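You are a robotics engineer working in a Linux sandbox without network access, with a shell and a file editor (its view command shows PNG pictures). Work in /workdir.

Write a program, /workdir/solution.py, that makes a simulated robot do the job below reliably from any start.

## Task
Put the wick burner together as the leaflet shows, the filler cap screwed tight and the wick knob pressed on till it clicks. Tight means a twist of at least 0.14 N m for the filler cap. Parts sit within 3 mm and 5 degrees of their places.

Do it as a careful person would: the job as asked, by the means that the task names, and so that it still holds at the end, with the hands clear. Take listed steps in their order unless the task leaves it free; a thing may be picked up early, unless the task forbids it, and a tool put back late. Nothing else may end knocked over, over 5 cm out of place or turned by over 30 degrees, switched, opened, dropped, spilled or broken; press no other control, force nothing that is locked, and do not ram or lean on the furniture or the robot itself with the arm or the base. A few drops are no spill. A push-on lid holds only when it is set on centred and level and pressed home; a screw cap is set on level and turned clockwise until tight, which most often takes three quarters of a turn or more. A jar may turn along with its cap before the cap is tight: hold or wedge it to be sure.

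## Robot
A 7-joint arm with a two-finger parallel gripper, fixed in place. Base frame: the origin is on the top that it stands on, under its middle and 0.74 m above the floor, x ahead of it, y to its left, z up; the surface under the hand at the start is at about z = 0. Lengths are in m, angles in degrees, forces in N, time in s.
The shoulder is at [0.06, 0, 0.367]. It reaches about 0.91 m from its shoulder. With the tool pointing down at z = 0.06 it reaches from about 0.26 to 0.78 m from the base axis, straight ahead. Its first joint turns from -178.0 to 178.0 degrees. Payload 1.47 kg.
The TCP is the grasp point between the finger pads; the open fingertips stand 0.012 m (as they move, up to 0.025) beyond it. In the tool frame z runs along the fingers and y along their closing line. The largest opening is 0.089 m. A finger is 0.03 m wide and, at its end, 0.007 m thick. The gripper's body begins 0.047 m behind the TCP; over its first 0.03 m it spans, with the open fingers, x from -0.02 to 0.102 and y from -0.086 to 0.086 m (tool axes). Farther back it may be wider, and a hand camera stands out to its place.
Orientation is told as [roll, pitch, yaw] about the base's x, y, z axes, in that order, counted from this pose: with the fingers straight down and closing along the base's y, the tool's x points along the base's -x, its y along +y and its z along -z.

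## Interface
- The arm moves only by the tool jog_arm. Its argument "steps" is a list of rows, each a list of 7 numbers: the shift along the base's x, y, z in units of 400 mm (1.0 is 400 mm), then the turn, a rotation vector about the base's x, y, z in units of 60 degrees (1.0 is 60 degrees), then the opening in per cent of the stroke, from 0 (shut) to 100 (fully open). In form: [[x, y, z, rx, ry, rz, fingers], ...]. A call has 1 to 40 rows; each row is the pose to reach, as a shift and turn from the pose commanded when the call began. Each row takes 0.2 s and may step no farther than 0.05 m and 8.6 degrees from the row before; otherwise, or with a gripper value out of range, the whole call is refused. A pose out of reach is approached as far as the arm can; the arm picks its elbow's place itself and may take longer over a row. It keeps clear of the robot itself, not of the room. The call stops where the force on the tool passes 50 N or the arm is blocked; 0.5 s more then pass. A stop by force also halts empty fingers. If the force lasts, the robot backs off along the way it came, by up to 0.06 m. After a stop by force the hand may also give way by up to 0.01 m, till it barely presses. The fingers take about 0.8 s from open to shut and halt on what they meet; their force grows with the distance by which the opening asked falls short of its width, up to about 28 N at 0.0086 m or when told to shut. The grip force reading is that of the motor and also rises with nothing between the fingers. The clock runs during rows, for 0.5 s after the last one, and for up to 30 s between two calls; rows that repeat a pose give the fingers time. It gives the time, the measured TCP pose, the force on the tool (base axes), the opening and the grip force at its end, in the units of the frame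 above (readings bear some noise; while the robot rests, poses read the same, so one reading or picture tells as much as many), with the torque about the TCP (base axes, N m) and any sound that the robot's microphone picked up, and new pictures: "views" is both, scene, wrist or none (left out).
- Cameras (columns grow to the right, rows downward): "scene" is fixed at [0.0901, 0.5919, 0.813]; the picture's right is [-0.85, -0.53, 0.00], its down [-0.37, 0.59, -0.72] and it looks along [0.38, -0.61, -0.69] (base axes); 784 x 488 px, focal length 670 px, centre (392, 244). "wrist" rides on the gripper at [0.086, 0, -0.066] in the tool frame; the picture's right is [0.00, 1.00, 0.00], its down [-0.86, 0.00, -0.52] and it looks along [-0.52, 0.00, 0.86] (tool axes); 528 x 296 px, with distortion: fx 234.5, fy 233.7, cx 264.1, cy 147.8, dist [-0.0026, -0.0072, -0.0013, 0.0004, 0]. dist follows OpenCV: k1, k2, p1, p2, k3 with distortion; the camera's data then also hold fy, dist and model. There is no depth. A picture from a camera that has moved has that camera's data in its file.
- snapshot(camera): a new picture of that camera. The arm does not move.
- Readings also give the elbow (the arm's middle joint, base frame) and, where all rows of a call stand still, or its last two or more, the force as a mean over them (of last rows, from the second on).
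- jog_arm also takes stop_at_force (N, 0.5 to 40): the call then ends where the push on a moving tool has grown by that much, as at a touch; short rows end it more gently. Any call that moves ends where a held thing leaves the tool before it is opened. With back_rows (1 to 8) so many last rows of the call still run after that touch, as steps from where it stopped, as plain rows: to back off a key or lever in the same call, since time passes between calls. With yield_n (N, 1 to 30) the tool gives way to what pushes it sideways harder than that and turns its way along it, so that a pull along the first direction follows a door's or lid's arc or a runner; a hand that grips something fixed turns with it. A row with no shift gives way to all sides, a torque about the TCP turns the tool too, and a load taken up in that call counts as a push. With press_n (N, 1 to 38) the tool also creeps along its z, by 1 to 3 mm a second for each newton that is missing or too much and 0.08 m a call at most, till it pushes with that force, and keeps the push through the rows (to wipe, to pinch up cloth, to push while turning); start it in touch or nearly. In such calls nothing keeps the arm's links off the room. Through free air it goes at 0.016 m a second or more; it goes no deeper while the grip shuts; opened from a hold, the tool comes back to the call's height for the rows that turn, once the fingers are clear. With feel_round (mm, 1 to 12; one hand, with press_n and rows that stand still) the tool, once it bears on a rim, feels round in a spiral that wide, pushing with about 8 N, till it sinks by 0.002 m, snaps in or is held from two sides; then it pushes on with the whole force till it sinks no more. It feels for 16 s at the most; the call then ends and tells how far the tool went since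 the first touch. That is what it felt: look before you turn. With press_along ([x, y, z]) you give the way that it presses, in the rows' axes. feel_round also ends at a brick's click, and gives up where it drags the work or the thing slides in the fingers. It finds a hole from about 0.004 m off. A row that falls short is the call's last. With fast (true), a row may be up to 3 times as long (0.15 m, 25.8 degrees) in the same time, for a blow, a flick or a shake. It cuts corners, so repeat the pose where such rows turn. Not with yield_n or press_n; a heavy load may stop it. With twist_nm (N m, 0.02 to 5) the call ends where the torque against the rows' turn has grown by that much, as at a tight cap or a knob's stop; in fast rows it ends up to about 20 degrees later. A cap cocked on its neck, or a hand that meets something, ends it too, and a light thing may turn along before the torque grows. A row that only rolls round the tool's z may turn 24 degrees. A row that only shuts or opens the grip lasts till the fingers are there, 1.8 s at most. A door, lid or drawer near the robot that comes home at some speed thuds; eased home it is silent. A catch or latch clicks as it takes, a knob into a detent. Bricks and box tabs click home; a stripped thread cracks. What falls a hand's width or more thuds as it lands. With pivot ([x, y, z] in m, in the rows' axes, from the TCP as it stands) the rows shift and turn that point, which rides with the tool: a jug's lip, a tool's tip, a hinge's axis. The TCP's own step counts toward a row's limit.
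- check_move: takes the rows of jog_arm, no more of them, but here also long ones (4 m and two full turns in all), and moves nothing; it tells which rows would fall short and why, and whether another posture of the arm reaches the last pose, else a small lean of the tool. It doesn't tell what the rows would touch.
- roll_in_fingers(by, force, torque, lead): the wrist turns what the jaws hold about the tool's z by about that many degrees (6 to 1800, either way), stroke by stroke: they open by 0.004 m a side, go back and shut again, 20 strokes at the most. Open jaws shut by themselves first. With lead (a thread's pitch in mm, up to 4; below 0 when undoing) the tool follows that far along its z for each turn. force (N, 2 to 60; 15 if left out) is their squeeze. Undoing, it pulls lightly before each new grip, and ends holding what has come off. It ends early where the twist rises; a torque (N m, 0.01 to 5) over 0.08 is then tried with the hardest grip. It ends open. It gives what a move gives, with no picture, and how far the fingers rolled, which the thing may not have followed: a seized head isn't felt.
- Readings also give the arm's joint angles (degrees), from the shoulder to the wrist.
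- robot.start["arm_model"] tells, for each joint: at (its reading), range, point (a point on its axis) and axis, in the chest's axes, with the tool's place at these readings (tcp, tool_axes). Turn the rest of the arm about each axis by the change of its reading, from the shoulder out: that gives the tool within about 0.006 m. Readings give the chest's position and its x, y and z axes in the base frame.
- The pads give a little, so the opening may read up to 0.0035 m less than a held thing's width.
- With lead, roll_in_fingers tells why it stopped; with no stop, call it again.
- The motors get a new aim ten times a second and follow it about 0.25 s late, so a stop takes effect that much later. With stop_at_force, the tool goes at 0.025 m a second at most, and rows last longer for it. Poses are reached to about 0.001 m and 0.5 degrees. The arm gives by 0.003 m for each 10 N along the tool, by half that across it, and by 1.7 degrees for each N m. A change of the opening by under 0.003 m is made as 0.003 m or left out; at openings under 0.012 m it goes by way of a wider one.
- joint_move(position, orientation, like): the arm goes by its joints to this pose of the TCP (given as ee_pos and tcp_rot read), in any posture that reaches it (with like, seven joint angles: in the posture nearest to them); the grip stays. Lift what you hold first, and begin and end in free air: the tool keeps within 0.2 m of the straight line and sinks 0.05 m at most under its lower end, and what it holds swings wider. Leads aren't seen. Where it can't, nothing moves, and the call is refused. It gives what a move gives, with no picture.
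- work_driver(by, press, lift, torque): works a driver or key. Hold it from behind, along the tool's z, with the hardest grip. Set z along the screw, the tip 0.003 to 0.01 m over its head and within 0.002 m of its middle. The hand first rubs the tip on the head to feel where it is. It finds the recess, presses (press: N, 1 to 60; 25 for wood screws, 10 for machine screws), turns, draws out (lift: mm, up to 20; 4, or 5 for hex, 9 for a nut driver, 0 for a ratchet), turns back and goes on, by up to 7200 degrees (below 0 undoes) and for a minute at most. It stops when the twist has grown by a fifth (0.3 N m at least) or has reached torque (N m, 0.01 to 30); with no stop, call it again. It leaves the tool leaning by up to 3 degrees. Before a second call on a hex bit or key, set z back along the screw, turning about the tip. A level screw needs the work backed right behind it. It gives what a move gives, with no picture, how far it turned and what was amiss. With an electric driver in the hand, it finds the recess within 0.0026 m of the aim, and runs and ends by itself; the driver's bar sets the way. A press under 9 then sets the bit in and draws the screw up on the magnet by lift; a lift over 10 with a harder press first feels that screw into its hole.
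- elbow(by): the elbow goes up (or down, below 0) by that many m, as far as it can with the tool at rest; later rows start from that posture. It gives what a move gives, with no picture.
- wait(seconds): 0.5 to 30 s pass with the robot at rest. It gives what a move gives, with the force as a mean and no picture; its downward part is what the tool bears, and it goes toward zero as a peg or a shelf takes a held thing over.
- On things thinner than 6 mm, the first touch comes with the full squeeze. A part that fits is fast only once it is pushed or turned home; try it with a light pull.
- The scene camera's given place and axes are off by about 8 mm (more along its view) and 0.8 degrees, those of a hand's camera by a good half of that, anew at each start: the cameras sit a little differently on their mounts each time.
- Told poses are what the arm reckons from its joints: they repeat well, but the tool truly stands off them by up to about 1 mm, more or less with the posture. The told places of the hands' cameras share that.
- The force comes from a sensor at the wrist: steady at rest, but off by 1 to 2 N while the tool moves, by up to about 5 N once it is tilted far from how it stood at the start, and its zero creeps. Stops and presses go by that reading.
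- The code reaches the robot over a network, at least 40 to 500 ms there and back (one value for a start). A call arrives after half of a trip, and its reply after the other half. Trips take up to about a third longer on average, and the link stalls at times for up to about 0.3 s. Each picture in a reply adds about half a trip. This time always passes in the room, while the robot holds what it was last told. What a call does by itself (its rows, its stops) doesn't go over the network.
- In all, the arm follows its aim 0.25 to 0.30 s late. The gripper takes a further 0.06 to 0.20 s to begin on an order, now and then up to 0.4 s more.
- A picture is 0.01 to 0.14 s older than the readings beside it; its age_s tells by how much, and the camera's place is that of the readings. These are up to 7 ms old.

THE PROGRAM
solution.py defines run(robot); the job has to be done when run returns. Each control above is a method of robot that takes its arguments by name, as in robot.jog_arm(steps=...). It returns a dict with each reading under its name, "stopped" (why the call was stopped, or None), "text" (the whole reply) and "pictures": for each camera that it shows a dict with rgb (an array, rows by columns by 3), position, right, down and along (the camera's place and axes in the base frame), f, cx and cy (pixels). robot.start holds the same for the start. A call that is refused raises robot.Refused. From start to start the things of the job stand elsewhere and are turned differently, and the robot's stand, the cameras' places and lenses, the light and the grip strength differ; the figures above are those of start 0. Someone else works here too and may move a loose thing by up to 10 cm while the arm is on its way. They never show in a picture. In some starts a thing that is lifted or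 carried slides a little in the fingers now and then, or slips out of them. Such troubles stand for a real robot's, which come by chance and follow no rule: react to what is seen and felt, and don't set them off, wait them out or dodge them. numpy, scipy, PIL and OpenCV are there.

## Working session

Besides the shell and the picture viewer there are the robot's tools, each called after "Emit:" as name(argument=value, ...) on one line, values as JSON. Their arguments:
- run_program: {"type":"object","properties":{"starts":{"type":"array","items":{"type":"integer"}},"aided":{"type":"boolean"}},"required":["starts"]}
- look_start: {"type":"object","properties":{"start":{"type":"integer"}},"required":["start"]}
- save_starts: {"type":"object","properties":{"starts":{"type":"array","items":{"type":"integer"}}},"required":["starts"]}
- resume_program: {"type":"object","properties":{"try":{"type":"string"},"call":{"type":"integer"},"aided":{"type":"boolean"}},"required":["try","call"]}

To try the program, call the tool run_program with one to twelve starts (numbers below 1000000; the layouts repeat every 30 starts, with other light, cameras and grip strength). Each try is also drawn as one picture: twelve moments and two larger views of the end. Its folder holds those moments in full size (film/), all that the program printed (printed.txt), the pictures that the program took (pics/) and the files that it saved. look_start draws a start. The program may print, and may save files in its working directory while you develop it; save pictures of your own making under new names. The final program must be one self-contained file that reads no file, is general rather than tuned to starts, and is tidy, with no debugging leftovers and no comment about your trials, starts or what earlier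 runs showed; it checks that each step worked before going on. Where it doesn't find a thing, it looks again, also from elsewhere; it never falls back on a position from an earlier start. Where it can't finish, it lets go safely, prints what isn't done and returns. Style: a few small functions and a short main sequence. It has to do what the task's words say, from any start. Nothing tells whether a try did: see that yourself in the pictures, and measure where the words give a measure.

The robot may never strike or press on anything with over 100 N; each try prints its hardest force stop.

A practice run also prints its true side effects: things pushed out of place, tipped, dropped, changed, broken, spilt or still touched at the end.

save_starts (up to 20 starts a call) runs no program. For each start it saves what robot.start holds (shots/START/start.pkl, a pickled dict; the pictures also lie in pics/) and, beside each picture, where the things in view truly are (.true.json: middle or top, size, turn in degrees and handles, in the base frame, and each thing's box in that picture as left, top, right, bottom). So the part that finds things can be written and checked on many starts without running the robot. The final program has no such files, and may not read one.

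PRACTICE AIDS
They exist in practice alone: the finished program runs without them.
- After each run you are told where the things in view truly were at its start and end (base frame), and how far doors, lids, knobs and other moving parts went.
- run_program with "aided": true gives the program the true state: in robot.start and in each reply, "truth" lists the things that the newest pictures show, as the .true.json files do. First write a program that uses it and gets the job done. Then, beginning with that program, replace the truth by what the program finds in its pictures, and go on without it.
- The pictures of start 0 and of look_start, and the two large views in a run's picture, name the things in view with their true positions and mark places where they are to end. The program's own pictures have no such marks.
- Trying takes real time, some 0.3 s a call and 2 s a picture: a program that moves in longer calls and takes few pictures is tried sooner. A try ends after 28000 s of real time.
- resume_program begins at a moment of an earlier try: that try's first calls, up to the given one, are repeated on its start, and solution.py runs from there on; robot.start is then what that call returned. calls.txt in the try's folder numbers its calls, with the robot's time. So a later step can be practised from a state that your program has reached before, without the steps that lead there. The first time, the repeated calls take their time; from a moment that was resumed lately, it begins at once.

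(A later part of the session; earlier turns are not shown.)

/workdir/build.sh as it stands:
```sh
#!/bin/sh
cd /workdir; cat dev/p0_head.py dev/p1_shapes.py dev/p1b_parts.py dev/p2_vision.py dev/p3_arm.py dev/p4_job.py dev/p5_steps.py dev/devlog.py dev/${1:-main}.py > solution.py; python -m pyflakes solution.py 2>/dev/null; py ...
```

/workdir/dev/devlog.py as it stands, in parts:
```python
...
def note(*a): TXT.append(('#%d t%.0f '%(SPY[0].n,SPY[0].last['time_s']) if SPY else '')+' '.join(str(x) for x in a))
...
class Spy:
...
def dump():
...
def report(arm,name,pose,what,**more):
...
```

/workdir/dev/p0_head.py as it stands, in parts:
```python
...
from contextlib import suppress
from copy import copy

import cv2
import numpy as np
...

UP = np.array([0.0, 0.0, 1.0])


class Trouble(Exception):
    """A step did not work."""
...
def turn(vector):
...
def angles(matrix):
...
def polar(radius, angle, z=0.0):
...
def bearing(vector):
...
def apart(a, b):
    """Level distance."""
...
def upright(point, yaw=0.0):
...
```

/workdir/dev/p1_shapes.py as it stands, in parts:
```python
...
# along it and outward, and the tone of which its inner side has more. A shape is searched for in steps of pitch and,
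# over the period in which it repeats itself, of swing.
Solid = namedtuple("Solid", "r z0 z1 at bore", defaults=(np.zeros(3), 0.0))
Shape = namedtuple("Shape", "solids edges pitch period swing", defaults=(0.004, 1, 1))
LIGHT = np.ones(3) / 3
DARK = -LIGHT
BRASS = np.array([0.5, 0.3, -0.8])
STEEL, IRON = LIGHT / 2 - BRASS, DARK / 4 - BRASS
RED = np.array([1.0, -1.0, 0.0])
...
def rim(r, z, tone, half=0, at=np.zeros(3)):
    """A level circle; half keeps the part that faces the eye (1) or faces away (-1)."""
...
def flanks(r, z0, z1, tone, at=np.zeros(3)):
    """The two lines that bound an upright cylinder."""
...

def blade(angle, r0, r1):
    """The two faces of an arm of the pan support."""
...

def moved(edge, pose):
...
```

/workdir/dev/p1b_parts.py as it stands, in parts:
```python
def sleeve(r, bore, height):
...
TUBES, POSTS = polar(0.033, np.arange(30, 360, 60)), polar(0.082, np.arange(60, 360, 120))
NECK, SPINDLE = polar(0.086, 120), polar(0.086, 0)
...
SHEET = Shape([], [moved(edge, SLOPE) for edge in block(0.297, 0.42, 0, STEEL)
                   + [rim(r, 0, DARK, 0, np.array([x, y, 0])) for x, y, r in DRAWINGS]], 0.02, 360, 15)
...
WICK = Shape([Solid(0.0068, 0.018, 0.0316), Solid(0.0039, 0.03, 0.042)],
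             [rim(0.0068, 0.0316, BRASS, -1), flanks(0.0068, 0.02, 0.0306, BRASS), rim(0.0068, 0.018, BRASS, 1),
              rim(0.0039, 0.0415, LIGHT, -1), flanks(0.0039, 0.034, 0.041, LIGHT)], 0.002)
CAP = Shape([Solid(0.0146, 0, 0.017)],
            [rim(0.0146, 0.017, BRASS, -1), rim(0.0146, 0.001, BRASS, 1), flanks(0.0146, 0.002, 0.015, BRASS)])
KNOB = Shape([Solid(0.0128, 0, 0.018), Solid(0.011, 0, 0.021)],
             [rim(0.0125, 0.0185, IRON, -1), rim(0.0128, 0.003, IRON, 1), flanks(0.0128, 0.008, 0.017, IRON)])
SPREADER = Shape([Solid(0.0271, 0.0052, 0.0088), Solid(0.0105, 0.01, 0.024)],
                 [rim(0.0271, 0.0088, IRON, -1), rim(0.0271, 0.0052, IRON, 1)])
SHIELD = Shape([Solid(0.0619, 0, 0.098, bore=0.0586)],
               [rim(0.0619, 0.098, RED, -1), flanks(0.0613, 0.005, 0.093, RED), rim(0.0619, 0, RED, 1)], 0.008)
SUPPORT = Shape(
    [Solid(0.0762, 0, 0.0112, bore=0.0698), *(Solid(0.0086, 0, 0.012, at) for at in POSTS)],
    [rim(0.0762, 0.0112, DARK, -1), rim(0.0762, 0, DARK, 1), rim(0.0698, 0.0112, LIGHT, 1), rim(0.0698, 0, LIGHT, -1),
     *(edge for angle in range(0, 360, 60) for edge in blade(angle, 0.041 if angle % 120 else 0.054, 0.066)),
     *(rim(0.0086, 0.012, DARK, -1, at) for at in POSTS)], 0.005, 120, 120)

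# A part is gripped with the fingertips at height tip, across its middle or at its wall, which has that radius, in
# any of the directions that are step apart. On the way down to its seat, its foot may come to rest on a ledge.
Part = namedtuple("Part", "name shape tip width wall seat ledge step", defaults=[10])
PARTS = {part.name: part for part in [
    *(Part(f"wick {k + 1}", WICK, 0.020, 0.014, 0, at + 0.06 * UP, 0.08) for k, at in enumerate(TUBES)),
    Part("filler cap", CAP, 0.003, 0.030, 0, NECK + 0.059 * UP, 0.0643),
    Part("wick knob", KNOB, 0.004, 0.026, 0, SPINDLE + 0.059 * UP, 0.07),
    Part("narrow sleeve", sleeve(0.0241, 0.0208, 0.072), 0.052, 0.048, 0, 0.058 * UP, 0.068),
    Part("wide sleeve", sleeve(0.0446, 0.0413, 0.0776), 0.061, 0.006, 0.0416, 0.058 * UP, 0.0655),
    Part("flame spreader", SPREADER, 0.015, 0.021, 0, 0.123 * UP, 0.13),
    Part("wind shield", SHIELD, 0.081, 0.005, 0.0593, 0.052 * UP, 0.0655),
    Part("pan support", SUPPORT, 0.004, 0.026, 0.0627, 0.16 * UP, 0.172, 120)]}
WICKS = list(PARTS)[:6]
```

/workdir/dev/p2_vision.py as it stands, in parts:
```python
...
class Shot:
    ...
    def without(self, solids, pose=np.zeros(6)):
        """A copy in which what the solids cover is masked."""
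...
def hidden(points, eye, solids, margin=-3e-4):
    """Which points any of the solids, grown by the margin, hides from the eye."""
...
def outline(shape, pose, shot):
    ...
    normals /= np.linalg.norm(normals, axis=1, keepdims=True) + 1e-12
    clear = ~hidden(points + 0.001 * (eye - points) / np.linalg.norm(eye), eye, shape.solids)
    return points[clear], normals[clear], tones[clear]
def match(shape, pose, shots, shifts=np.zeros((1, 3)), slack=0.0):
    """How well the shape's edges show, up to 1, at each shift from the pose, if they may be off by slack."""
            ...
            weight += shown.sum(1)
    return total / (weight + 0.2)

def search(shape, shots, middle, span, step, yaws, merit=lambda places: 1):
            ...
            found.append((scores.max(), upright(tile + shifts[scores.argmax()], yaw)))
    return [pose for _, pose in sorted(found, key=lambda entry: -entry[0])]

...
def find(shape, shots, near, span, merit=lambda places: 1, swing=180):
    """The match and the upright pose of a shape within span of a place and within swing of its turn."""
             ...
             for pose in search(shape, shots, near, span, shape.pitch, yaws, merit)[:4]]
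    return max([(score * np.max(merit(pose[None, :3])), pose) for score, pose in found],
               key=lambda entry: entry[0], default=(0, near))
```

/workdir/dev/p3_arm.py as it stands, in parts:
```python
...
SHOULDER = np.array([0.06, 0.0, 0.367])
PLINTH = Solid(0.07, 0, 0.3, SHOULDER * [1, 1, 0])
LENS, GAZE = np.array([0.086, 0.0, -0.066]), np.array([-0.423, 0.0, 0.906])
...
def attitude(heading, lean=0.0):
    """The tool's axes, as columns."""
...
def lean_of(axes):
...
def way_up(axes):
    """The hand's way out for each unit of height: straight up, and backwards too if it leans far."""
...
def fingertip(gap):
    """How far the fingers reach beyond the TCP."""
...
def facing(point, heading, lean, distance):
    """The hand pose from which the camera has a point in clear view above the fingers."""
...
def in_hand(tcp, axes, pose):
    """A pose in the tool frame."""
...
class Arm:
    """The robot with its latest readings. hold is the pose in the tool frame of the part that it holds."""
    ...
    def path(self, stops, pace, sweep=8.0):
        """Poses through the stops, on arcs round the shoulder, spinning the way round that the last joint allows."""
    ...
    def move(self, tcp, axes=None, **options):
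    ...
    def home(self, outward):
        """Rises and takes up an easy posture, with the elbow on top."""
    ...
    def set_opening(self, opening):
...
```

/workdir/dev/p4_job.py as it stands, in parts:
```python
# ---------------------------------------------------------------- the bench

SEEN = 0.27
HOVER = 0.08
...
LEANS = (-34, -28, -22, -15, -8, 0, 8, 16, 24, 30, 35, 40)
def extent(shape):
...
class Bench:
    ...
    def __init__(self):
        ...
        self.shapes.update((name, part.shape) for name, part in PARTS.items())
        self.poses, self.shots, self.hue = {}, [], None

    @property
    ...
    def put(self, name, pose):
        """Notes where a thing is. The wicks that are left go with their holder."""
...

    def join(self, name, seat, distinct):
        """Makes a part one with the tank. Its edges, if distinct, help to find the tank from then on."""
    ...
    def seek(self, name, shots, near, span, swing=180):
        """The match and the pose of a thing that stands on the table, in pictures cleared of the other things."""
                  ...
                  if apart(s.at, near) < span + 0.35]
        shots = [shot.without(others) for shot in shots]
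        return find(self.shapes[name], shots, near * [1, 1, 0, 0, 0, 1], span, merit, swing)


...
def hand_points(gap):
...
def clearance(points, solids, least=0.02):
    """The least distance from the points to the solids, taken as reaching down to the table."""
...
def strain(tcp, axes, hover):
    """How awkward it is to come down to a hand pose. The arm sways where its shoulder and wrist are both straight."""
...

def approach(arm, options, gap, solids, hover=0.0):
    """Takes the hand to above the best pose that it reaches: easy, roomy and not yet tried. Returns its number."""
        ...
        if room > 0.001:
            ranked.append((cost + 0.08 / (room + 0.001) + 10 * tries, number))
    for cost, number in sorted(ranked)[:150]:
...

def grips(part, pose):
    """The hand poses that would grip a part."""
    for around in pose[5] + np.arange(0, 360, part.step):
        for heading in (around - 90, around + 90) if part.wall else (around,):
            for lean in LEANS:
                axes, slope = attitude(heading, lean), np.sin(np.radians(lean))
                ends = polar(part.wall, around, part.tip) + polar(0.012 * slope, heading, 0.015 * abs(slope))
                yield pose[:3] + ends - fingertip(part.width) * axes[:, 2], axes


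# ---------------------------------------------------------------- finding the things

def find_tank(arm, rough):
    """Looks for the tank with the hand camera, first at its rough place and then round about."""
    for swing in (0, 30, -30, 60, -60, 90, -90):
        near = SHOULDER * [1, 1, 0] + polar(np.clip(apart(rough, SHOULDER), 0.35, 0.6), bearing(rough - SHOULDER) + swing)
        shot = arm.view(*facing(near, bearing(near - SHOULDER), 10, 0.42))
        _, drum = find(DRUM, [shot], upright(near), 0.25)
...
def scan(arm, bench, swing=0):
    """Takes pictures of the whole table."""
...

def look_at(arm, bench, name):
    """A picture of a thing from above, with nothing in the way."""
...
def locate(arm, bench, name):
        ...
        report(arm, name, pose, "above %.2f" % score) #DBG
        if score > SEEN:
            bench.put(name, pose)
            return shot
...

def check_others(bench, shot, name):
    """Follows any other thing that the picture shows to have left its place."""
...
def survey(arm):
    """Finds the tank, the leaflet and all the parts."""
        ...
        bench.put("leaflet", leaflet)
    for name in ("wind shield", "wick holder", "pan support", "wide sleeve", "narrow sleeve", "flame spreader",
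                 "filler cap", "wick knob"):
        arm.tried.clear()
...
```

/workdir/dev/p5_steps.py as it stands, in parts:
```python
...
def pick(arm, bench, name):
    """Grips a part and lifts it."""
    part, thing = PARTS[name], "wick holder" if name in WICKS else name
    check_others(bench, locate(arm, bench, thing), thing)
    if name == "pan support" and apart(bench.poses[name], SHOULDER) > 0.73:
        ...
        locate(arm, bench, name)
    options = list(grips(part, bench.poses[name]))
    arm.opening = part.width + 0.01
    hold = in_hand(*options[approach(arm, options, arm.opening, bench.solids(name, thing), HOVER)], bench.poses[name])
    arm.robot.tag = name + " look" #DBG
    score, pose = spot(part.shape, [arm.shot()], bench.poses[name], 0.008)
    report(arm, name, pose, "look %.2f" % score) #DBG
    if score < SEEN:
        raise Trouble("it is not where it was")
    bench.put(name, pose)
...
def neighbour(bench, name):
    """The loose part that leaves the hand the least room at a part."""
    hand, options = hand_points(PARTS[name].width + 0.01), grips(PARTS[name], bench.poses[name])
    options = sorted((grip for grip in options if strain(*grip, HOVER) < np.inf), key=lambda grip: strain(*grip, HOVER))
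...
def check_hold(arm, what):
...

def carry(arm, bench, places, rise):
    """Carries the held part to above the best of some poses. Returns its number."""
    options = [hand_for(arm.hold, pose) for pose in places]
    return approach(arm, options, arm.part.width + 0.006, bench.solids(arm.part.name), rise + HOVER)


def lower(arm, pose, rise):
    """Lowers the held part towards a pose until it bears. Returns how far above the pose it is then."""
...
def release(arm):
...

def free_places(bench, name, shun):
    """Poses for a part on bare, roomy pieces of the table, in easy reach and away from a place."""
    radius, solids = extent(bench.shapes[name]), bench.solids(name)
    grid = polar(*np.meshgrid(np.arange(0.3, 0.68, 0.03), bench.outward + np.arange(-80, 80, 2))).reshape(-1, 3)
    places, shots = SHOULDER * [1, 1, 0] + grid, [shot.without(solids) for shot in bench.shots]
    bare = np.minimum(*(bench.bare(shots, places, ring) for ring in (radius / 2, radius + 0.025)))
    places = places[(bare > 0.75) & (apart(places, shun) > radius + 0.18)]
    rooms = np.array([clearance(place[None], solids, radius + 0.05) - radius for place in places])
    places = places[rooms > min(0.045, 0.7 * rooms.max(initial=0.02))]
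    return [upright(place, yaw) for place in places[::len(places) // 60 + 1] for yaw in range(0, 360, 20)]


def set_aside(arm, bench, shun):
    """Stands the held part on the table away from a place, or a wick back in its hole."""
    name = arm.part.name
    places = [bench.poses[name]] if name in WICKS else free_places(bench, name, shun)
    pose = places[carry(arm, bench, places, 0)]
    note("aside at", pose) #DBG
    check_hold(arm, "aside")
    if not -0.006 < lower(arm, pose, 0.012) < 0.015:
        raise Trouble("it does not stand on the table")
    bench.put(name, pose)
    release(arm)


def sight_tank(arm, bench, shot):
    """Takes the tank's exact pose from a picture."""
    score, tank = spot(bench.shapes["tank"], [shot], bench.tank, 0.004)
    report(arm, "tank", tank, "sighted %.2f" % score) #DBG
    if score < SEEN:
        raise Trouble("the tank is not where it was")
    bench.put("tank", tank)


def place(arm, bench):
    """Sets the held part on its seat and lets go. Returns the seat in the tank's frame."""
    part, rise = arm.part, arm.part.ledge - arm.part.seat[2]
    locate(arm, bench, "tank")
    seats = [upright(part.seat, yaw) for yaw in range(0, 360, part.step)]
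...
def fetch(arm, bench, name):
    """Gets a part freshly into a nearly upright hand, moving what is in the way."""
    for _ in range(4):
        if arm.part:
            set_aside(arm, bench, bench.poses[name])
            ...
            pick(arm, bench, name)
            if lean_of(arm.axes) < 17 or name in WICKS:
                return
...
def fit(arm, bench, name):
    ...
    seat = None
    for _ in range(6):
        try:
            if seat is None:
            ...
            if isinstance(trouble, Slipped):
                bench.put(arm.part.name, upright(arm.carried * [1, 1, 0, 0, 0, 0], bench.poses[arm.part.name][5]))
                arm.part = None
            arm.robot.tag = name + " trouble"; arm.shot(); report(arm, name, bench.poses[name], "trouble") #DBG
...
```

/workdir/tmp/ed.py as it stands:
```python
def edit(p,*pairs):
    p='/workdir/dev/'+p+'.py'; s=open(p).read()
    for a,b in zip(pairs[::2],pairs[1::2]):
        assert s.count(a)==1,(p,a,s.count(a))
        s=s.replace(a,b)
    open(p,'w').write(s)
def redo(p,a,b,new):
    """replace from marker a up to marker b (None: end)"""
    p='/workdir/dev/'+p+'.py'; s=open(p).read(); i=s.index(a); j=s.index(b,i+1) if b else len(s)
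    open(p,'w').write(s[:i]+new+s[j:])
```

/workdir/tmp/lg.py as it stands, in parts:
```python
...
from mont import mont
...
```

```bash
cd /workdir && grep -h "leaflet" runs/02[56]_*/notes.txt | awk '{printf "%s ", $4}'; echo; python - <<'E'
exec(open('tmp/ed.py').read())
edit('p2_vision','weight + 0.2)','weight + 0.2 * len(shots))',
'eye, shape.solids)','eye, [] if shape.rough else shape.solids)')
edit('p1_shapes','''Shape = namedtuple("Shape", "solids edges pitch period swing", defaults=(0.004, 1, 1))''',
'''Shape = namedtuple("Shape", "solids edges pitch period swing rough", defaults=(0.004, 1, 1, False))''',
'''# over the period in which it repeats itself, of swing.''','''# over the period in which it repeats itself, of swing. The solids of a rough shape only enclose it.''',
'''def blade(''','''def end(r, z, way, tone):
    """The half of a cylinder's top (way 1) or bottom (way -1) rim that bounds it."""
    def edge(eye):
        points, along, outward, tones = rim(r, z, tone, -way if eye[2] > z else way)(eye)
        return points, along, outward + way * UP, tones
    return edge


def mouth(bore):
    """The dark hole in a part's foot, which shows only from below."""
    hole = rim(bore, 0, DARK)
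    return lambda eye: [values[:None if eye[2] < -0.3 * apart(eye, UP) else 0] for values in hole(eye)]


def blade(''')
redo('p1b_parts','# A part is gripped',None,'''# A part is gripped with the fingertips at height tip, across its middle or at its wall, which has that radius, in
# any of the directions that are step apart; a leaning hand reaches ahead of the middle. On the way down to its seat,
# its foot may come to rest on a ledge. A fallen part is tipped over an edge that is brink from its middle.
Part = namedtuple("Part", "name shape tip width wall seat ledge step ahead brink hole", defaults=(10, 0.012, 0, None))
PARTS = {part.name: part for part in [
    *(Part(f"wick {k + 1}", WICK, 0.020, 0.014, 0, at + 0.06 * UP, 0.08) for k, at in enumerate(TUBES)),
    Part("filler cap", CAP, 0.003, 0.030, 0, NECK + 0.059 * UP, 0.0643),
    Part("wick knob", KNOB, 0.004, 0.026, 0, SPINDLE + 0.059 * UP, 0.07),
    Part("narrow sleeve", sleeve(0.0241, 0.0208, 0.072), 0.052, 0.048, 0, 0.058 * UP, 0.068),
    Part("wide sleeve", sleeve(0.0446, 0.0413, 0.0776), 0.061, 0.006, 0.0416, 0.058 * UP, 0.0655),
    Part("flame spreader", SPREADER, 0.015, 0.021, 0, 0.123 * UP, 0.13),
    Part("wind shield", SHIELD, 0.081, 0.005, 0.0593, 0.052 * UP, 0.0655),
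    Part("pan support", SUPPORT, 0.004, 0.026, 0.0627, 0.16 * UP, 0.172, 120)]}
WICKS = list(PARTS)[:6]


def fallen(name, tone, bore=0.0):
    """A round part on its side with its top towards y and, if it has a hole of that bore in its foot, on its head."""
    part = PARTS[name]
    r, height = part.shape.solids[0].r, max(s.z1 for s in part.shape.solids)
    on_side, on_head = np.array([0, -height / 2, r, -90, 0, 0]), np.array([0, 0, height, 180, 0, 0])
    edges = [flanks(r, 0.1 * height, 0.9 * height, tone), end(r, 0, -1, tone), end(r, height, 1, tone)]
    shape = Shape([Solid(np.hypot(r, height / 2), 0, 2 * r)], [moved(edge, on_side) for edge in edges],
                  part.shape.pitch, 180, 20, True)
    holes = [Shape([], [moved(mouth(bore), pose)]) if bore else None for pose in (on_side, on_head)]
    tip, ahead = (r - 0.022, (0.004 - height / 2) / 0.56) if part.wall else (r / 4, 0)
    lying = part._replace(shape=shape, tip=tip, step=180, ahead=ahead, brink=height / 2, hole=holes[0])
    return lying, part._replace(brink=r, hole=holes[1]) if bore else None


FALLEN = {name: fallen(name, *look) for name, *look in [
    ("filler cap", BRASS, 0.0105), ("wick knob", IRON, 0.0035), ("narrow sleeve", DARK), ("wide sleeve", DARK),
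    ("wind shield", RED)]}

''')
edit('p4_job',
'''        self.poses, self.shots, self.hue = {}, [], None
''','''        self.parts, self.poses, self.upset, self.shots, self.hue = dict(PARTS), {}, set(), [], None
''',
'''        shots = [shot.without(others) for shot in shots]
        return find(self.shapes[name], shots, near * [1, 1, 0, 0, 0, 1], span, merit, swing)
''','''        shots, near = [shot.without(others) for shot in shots], near * [1, 1, 0, 0, 0, 1]
        if name not in self.upset:
            return find(self.shapes[name], shots, near, span, merit, swing)
        return max((find(part.shape, shots, near, span, merit) for part in (PARTS[name], FALLEN[name][0])), key=first)
''',
'''def approach(arm, options, gap, solids, hover=0.0):''','''def approach(arm, options, gap, solids, hover=0.0, drawback=lambda number: 0):''',
'''10 * tries, number))''','''10 * tries + drawback(number), number))''')
redo('p4_job','def grips(','# ------------------------------------------------------','''def grips(part, pose):
    """The hand poses that would grip a part."""
    for around in pose[5] + np.arange(0, 360, part.step):
        for heading in (around + 90, around - 90) if part.wall else (around + 90,):
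            for lean in (-34, 35) if part.wall and part.brink else LEANS:
                axes, slope = attitude(heading, lean), np.sin(np.radians(lean))
                ends = polar(part.wall, around, part.tip) + polar(part.ahead * slope, heading, 0.015 * abs(slope))
                yield pose[:3] + ends - fingertip(part.width) * axes[:, 2], axes


def leverage(part, hold):
    """How far a hand that holds a fallen part leans to the side that is to rise."""
    back = -turn(hold[3:])[2]
    return np.degrees(np.arcsin(back[1] if part.hole and part.shape.rough else apart(back, UP)))


''')
redo('p4_job','def look_at(','def check_others(','''def look_at(arm, bench, name, headings=range(0, 360, 30), distance=None):
    """A picture of a thing with nothing in the way, not even what the hand holds."""
    point, solids = bench.poses[name][:3], bench.solids(name)
    aside = np.copysign(0.13, arm.hold[1]) if arm.part else 0
    views = [facing(point + polar(aside, heading - 90), heading, lean, distance or arm.high + 0.1)
             for heading in bench.outward + np.array(headings) for lean in ((0,) if arm.part else (-15, 0, 15, 30))]
    clear = [(tcp, axes) for tcp, axes in views
             if not hidden(point[None] + 0.025 * UP, tcp + axes @ LENS, solids + [PLINTH], 0.02)[0]] or views
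    arm.robot.tag = name + " above" #DBG
    approach(arm, clear, arm.opening, solids)
    return arm.shot()


def examine(arm, bench, name):
    """Looks at a part from all round to tell whether it stands on its foot, lies on its side or stands on its head."""
    standing, (lying, inverted), shots = PARTS[name], FALLEN[name], []
    for side in range(0, 360, 90):
        with suppress(Blocked):
            shots.append(look_at(arm, bench, name, side + np.array([-25, 0, 25]), 0.15 + 2.5 * extent(lying.shape)))
    fits = [(*find(part.shape, shots, bench.poses[name], extent(lying.shape)), part) for part in (standing, lying)]
    score, pose, part = max(fits, key=first)
    ways = [pose, upright(pose, pose[5] + 180)]
    note("examined", len(shots), [round(f[0], 2) for f in fits], [round(match(p.hole, w, shots, slack=0.0005)[0], 2) for p in (lying, inverted) if p and p.hole for w in ways]) #DBG
    if part is lying and lying.hole:
        pose = max(ways, key=lambda way: match(lying.hole, way, shots, slack=0.0005)[0])
    elif part is standing and inverted and match(inverted.hole, pose, shots, slack=0.0005)[0] > SEEN:
        part = inverted
    report(arm, name, pose, "examined " + ("standing" if part is standing else "lying" if part is lying else "inverted")) #DBG
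    if score > SEEN:
        bench.parts[name], bench.shapes[name], bench.poses[name] = part, part.shape, pose
        bench.upset.remove(name)


def locate(arm, bench, name):
    """Finds a thing where it was last seen or, failing that, anywhere on the table. Returns a picture of it."""
    swing = 45 if name in bench.poses else 180
    for attempt in range(4):
        if attempt > 1:
            scan(arm, bench, 25 * (-1) ** attempt)
        if attempt > 1 or name not in bench.poses:
            score, bench.poses[name] = bench.seek(name, bench.shots, bench.tank, 0.6, swing)
            report(arm, name, bench.poses[name], "scan %.2f" % score) #DBG
        shot = look_at(arm, bench, name)
        score, pose = bench.seek(name, [shot], bench.poses[name], 0.006, 4)
        if score < 1.5 * SEEN or swing > 45 or name in bench.upset:
            better, elsewhere = bench.seek(name, [shot], bench.poses[name], 0.13, swing)
            if better > score + 0.03:
                score, pose = better, elsewhere
        report(arm, name, pose, "above %.2f" % score) #DBG
        if score > SEEN:
            bench.put(name, pose)
            if name in bench.upset:
                examine(arm, bench, name)
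            if name not in bench.upset:
                return shot
    raise Trouble(f"the {name} is not to be seen")


''')
edit('p4_job','''("wind shield", "wick holder", "pan support", "wide sleeve", "narrow sleeve", "flame spreader",
                 "filler cap", "wick knob")''','''("wind shield", "filler cap", "pan support", "flame spreader", "wick holder", "wide sleeve",
                 "narrow sleeve", "wick knob")''',
'if score > SEEN:\n        bench.put("leaflet"','if score > SEEN / 2:\n        bench.put("leaflet"')
edit('p0_head','from copy import copy\n','from copy import copy\nfrom operator import itemgetter\n','UP = np.array([0.0, 0.0, 1.0])\n','UP = np.array([0.0, 0.0, 1.0])\nfirst = itemgetter(0)\n')
edit('p2_vision','sorted(found, key=lambda entry: -entry[0])','sorted(found, key=first, reverse=True)','''for score, pose in found],
               key=lambda entry: entry[0], default=(0, near))''','''for score, pose in found], key=first, default=(0, near))''')
edit('p5_steps','''    part, thing = PARTS[name], "wick holder" if name in WICKS else name
''','''    thing = "wick holder" if name in WICKS else name
''','''    options = list(grips(part, bench.poses[name]))
    arm.opening = part.width + 0.01
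    hold = in_hand(*options[approach(arm, options, arm.opening, bench.solids(name, thing), HOVER)], bench.poses[name])
''','''    part = bench.parts[name]
    options, arm.opening = list(grips(part, bench.poses[name])), part.width + 0.01
    holds = [in_hand(*grip, bench.poses[name]) for grip in options]
    hold = holds[approach(arm, options, arm.opening, bench.solids(name, thing), HOVER,
                          lambda number: 8 * max(0, 34 - leverage(part, holds[number])) if part.brink else 0)]
''','''    hand, options = hand_points(PARTS[name].width + 0.01), grips(PARTS[name], bench.poses[name])''','''    hand, options = hand_points(PARTS[name].width + 0.01), grips(bench.parts[name], bench.poses[name])''',
'''def carry(arm, bench, places, rise):''','''def carry(arm, bench, places, rise, drawback=lambda number: 0):''','rise + HOVER)\n','rise + HOVER, drawback)\n',
'''            if lean_of(arm.axes) < 17 or name in WICKS:''','''            if name in WICKS or lean_of(arm.axes) < 17 and not arm.part.brink:''',
'    for _ in range(4):\n        if arm.part:','    for _ in range(6):\n        if arm.part:',
'''                bench.put(arm.part.name, upright(arm.carried * [1, 1, 0, 0, 0, 0], bench.poses[arm.part.name][5]))
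''','''                bench.lose(arm.part.name, arm.carried)
''')
edit('p4_job','''    def join(''','''    def lose(self, name, place):
        """Notes that a part has come down at a place, whichever way up."""
        self.poses[name] = upright(place[:3] * [1, 1, 0], self.poses[name][5])
        self.upset |= {name} & set(FALLEN)

    def join(''')
redo('p5_steps','def free_places(','def sight_tank(','''def free_places(bench, name, shun):
    """Bare, roomy places for a part on the table, in easy reach and away from a place."""
    radius, solids = extent(bench.shapes[name]), bench.solids(name)
    grid = polar(*np.meshgrid(np.arange(0.3, 0.68, 0.03), bench.outward + np.arange(-80, 80, 2))).reshape(-1, 3)
    places, shots = SHOULDER * [1, 1, 0] + grid, [shot.without(solids) for shot in bench.shots]
    bare = np.minimum(*(bench.bare(shots, places, ring) for ring in (radius / 2, radius + 0.025)))
    places = places[(bare > 0.75) & (apart(places, shun) > radius + 0.18)]
    rooms = np.array([clearance(place[None], solids, radius + 0.05) - radius for place in places])
    places = places[rooms > min(0.045, 0.7 * rooms.max(initial=0.02))]
    return places[::len(places) // 60 + 1]


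def tippings(arm, places):
    """Drawbacks and poses for a fallen part: tipped over its edge or else left as it is, in line with the arm."""
    line, way = turn(arm.hold[3:])[1], -np.sign(arm.axes[2, 0])
    tilts = (90, 82, 74) if leverage(arm.part, arm.hold) > 20 else ()
    tipped = [(5 * (90 - tilt), np.r_[place + arm.part.brink * np.sin(np.radians(tilt)) * UP,
                                      angles(turn(yaw * UP) @ turn(way * tilt * line))])
              for place in places for yaw in range(0, 360, 20) for tilt in tilts]
    return tipped + [(500 + 1000 * abs(apart(place, SHOULDER) - 0.45), upright(place, bearing(place - SHOULDER) + side))
                     for place in places for side in (90, -90)]


def set_aside(arm, bench, shun):
    """Stands the held part on the table away from a place, or a wick back in its hole."""
    name, fallen = arm.part.name, arm.part.brink
    places = [bench.poses[name]] if name in WICKS else free_places(bench, name, shun)
    options = tippings(arm, places) if fallen else [(0, upright(at, yaw)) for at in places for yaw in range(0, 360, 20)]
    _, pose = options[carry(arm, bench, [pose for _, pose in options], 0, lambda number: options[number][0])]
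    note("aside at", pose) #DBG
    check_hold(arm, "aside")
    if not -0.006 < lower(arm, pose, 0.012) < 0.015:
        raise Trouble("it does not stand on the table")
    (bench.lose if fallen else bench.put)(name, pose)
    release(arm)


''')
edit('p5_steps','''    if score < SEEN:
        raise Trouble("the tank is not''','''    if score < 0.7 * SEEN:
        raise Trouble("the tank is not''')
E
./build.sh; cat > tmp/t1.py <<'E'
import sys; sys.path.insert(0,'/workdir/tmp')
from sv import *
for r in np.arange(.25,.8,.05):
    print('%.2f'%r,[ '%.0f'%strain(np.array([.06+r,0,.03]),attitude(0,l),HOVER) for l in (-50,-34,0,35,40,48,56)])
for d in sorted(glob.glob('/workdir/runs/02[56]_*'))[::3]:
    b,T,L,m=bench_of(d.split('/')[-1]); lf=b.poses.pop('leaflet')
    print('%.2f'%match(SHEET,lf,[s.without(b.solids()) for s in b.shots])[0],end=' ')
E
python tmp/t1.py
```

```text
0.54 0.59 0.56 0.54 0.50 0.55 0.52 0.51 0.51 0.50 0.51 0.51 0.50 0.53 0.55 0.58 0.56 0.50 0.59 0.48 0.44 0.55 0.57 0.47 
0.25 ['100', '68', '35', 'inf', 'inf', 'inf', 'inf']
0.30 ['100', '68', '25', 'inf', 'inf', 'inf', '112']
0.35 ['100', '68', '12', 'inf', 'inf', 'inf', '112']
0.40 ['100', '68', '0', '70', '80', '96', '112']
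0.45 ['inf', '68', '0', '70', '80', '96', '112']
0.50 ['inf', '68', '0', '70', '80', '96', '112']
0.55 ['inf', 'inf', '0', '70', '80', '96', '112']
0.60 ['inf', 'inf', '0', '70', '80', '96', '112']
0.65 ['inf', 'inf', '0', '70', '80', '96', '112']
0.70 ['inf', 'inf', '0', '70', '80', '96', '112']
0.75 ['inf', 'inf', 'inf', '70', '80', '96', '112']
0.40 0.40 0.38 0.33 0.36 0.44 0.43 0.41 
```

```bash
cd /workdir && cat > dev/e13.py <<'E'
def knock(arm, bench, name, twice):
    arm.tried.clear(); arm.home(bench.outward)
    pick(arm, bench, name); set_aside(arm, bench, bench.poses[name]); arm.home(bench.outward)
    bench.parts[name] = PARTS[name]._replace(brink=PARTS[name].shape.solids[0].r)
    pick(arm, bench, name); set_aside(arm, bench, bench.poses[name])
    if twice:
        arm.home(bench.outward); locate(arm, bench, name)
        bench.poses[name][5] += 180
        pick(arm, bench, name); set_aside(arm, bench, bench.poses[name])


def run(robot):
    robot = Spy(robot)
    arm = Arm(robot)
    try:
        bench = survey(arm)
        for name in ("filler cap", "wick knob", "narrow sleeve", "wide sleeve", "wind shield"):
            try:
                note("===== knock", name)
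                knock(arm, bench, name, name in ("filler cap", "wick knob"))
                note("===== right", name)
                arm.tried.clear(); fetch(arm, bench, name); set_aside(arm, bench, bench.poses[name])
                locate(arm, bench, name)
            except Trouble as t:
                note("TROUBLE", name, t); print(name, t)
                if isinstance(t, Slipped): bench.lose(arm.part.name, arm.carried)
                arm.set_opening(0.06); arm.move(arm.tcp + 0.06 * way_up(arm.axes), pace=0.008)
    finally:
        dump()
E
./build.sh e13
```

```text
(no output)
```

Emit:
run_program(starts=[1,7,15], aided=true)

```text
start 1: the program ran to its end; ended at 674 s after 312 calls; force stops 1, the hardest at 54 N; side effects: none; picture: runs/027_start1/film.png
truly, at the start (base frame, m): stove tank middle [0.513, -0.093, 0.086], turned 179.0 degrees; stove wick middle [0.327, 0.056, 0.025], turned -176.0 degrees; stove wick middle [0.291, 0.054, 0.025], turned -176.0 degrees; stove wick middle [0.256, 0.051, 0.025], turned -176.0 degrees; stove wick middle [0.33, 0.021, 0.025], turned -176.0 degrees; stove wick middle [0.294, 0.018, 0.025], turned -176.0 degrees; stove wick middle [0.258, 0.015, 0.025], turned -176.0 degrees; narrow burner sleeve middle [0.571, 0.087, 0.036], turned -163.0 degrees; flame spreader middle [0.705, 0.091, 0.012], turned -155.0 degrees; wide burner sleeve middle [0.681, -0.085, 0.039], turned -179.0 degrees; wind shield middle [0.285, -0.168, 0.049], turned 179.0 degrees; pan support middle [0.857, -0.179, 0.013], turned 151.0 degrees; filler cap middle [0.731, 0.002, 0.009], turned -176.0 degrees; wick knob middle [0.233, -0.064, 0.011], turned -158.0 degrees; wick holder middle [0.293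, 0.036, 0.011], turned -176.0 degrees
truly, at the end (base frame, m): stove tank middle [0.504, -0.105, 0.086], turned -175.0 degrees; stove wick middle [0.327, 0.056, 0.025], turned -176.0 degrees; stove wick middle [0.291, 0.054, 0.025], turned -176.0 degrees; stove wick middle [0.256, 0.051, 0.025], turned -176.0 degrees; stove wick middle [0.33, 0.021, 0.025], turned -176.0 degrees; stove wick middle [0.294, 0.018, 0.025], turned -176.0 degrees; stove wick middle [0.258, 0.015, 0.025], turned -176.0 degrees; narrow burner sleeve middle [0.483, 0.047, 0.036], turned -165.0 degrees; flame spreader middle [0.705, 0.091, 0.012], turned -155.0 degrees; wide burner sleeve middle [0.155, -0.417, 0.039], turned 107.0 degrees; wind shield middle [0.01, -0.277, 0.049], turned -67.0 degrees; pan support middle [0.857, -0.179, 0.013], turned 151.0 degrees; filler cap middle [0.554, -0.278, 0.015], turned 61.0 degrees; wick knob middle [0.233, -0.064, 0.011], turned -158.0 degrees
filler cap stopped in row 7: the force on the tool passed its limit at 54 N (the readings are from after the stop); the commanded pose is now the measured one
wick knob the hand cannot get there
narrow sleeve the grip missed
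wide sleeve the wide sleeve slipped out of the fingers
wind shield it does not stand on the table

start 7: the program ran to its end; ended at 550 s after 225 calls; force stops 0; side effects: none; picture: runs/027_start7/film.png
truly, at the start (base frame, m): stove tank middle [0.507, -0.041, 0.086], turned -172.0 degrees; stove wick middle [0.33, 0.038, 0.025], turned -170.0 degrees; stove wick middle [0.294, 0.032, 0.025], turned -170.0 degrees; stove wick middle [0.259, 0.026, 0.025], turned -170.0 degrees; stove wick middle [0.336, 0.002, 0.025], turned -170.0 degrees; stove wick middle [0.3, -0.004, 0.025], turned -170.0 degrees; stove wick middle [0.265, -0.01, 0.025], turned -170.0 degrees; narrow burner sleeve middle [0.701, 0.009, 0.036], turned -175.0 degrees; flame spreader middle [0.708, 0.084, 0.012], turned -175.0 degrees; wide burner sleeve middle [0.697, -0.1, 0.039], turned -173.0 degrees; wind shield middle [0.286, -0.158, 0.049], turned -173.0 degrees; pan support middle [0.864, -0.231, 0.013], turned -165.0 degrees; filler cap middle [0.841, -0.091, 0.009], turned -141.0 degrees; wick knob middle [0.179, -0.107, 0.011], turned 158.0 degrees; wick holder middle [0.297, 0.014, 0.011], turned -170.0 degrees
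truly, at the end (base frame, m): stove tank middle [0.507, -0.041, 0.086], turned -172.0 degrees; stove wick middle [0.33, 0.038, 0.025], turned -170.0 degrees; stove wick middle [0.294, 0.032, 0.025], turned -170.0 degrees; stove wick middle [0.259, 0.026, 0.025], turned -170.0 degrees; stove wick middle [0.336, 0.002, 0.025], turned -170.0 degrees; stove wick middle [0.3, -0.004, 0.025], turned -170.0 degrees; stove wick middle [0.265, -0.01, 0.025], turned -170.0 degrees; narrow burner sleeve middle [0.552, -0.166, 0.024], turned -55.0 degrees; flame spreader middle [0.708, 0.084, 0.012], turned -175.0 degrees; wide burner sleeve middle [0.715, -0.103, 0.039], turned -136.0 degrees; wind shield middle [0.625, -0.229, 0.058], turned 105.0 degrees; pan support middle [0.864, -0.231, 0.013], turned -165.0 degrees; filler cap middle [0.623, -0.173, 0.009], turned -137.0 degrees; wick knob middle [0.179, -0.107, 0.011], turned 158.0 degrees; leaflet middle [0.362, -0.375, 0.133], turned 173.0 degrees; wick holder middle [0.297, 0.014, 0.011], turned -170.0 degrees
filler cap the grip missed
wick knob the hand cannot get there
narrow sleeve it does not stand on the table
wide sleeve it does not stand on the table
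wind shield the hand cannot get there

start 15: the program ran to its end; ended at 701 s after 305 calls; force stops 0; side effects: none; picture: runs/027_start15/film.png
truly, at the start (base frame, m): stove tank middle [0.516, -0.029, 0.086], turned -179.0 degrees; stove wick middle [0.318, 0.085, 0.025], turned -179.0 degrees; stove wick middle [0.282, 0.084, 0.025], turned -179.0 degrees; stove wick middle [0.246, 0.083, 0.025], turned -179.0 degrees; stove wick middle [0.318, 0.049, 0.025], turned -179.0 degrees; stove wick middle [0.282, 0.048, 0.025], turned -179.0 degrees; stove wick middle [0.246, 0.047, 0.025], turned -179.0 degrees; narrow burner sleeve middle [0.665, -0.025, 0.036], turned -179.0 degrees; flame spreader middle [0.709, 0.087, 0.012], turned -169.0 degrees; wide burner sleeve middle [0.691, -0.132, 0.039], turned 179.0 degrees; wind shield middle [0.256, -0.156, 0.049], turned 163.0 degrees; pan support middle [0.853, -0.18, 0.013], turned -169.0 degrees; filler cap middle [0.828, 0.066, 0.009], turned 172.0 degrees; wick knob middle [0.157, 0.028, 0.011], turned -160.0 degrees; leaflet middle [0.466, -0.382, 0.133], turned -176.0 degrees; wick holder middle [0.282, 0.066, 0.011], turned -179.0 degrees
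truly, at the end (base frame, m): stove tank middle [0.516, -0.029, 0.086], turned -179.0 degrees; stove wick middle [0.318, 0.085, 0.025], turned -179.0 degrees; stove wick middle [0.282, 0.084, 0.025], turned -179.0 degrees; stove wick middle [0.246, 0.083, 0.025], turned -179.0 degrees; stove wick middle [0.318, 0.049, 0.025], turned -179.0 degrees; stove wick middle [0.282, 0.048, 0.025], turned -179.0 degrees; stove wick middle [0.246, 0.047, 0.025], turned -179.0 degrees; narrow burner sleeve middle [0.073, -0.351, 0.024], turned 151.0 degrees; flame spreader middle [0.709, 0.087, 0.012], turned -169.0 degrees; wide burner sleeve middle [0.094, -0.357, 0.066], turned -41.0 degrees; wind shield middle [0.092, -0.36, 0.049], turned 97.0 degrees; pan support middle [0.853, -0.18, 0.013], turned -169.0 degrees; filler cap middle [0.827, 0.066, 0.009], turned 173.0 degrees; leaflet middle [0.466, -0.382, 0.133], turned -176.0 degrees
filler cap the filler cap slipped out of the fingers
narrow sleeve it does not stand on the table
wide sleeve it does not stand on the table
wind shield it does not stand on the table
```

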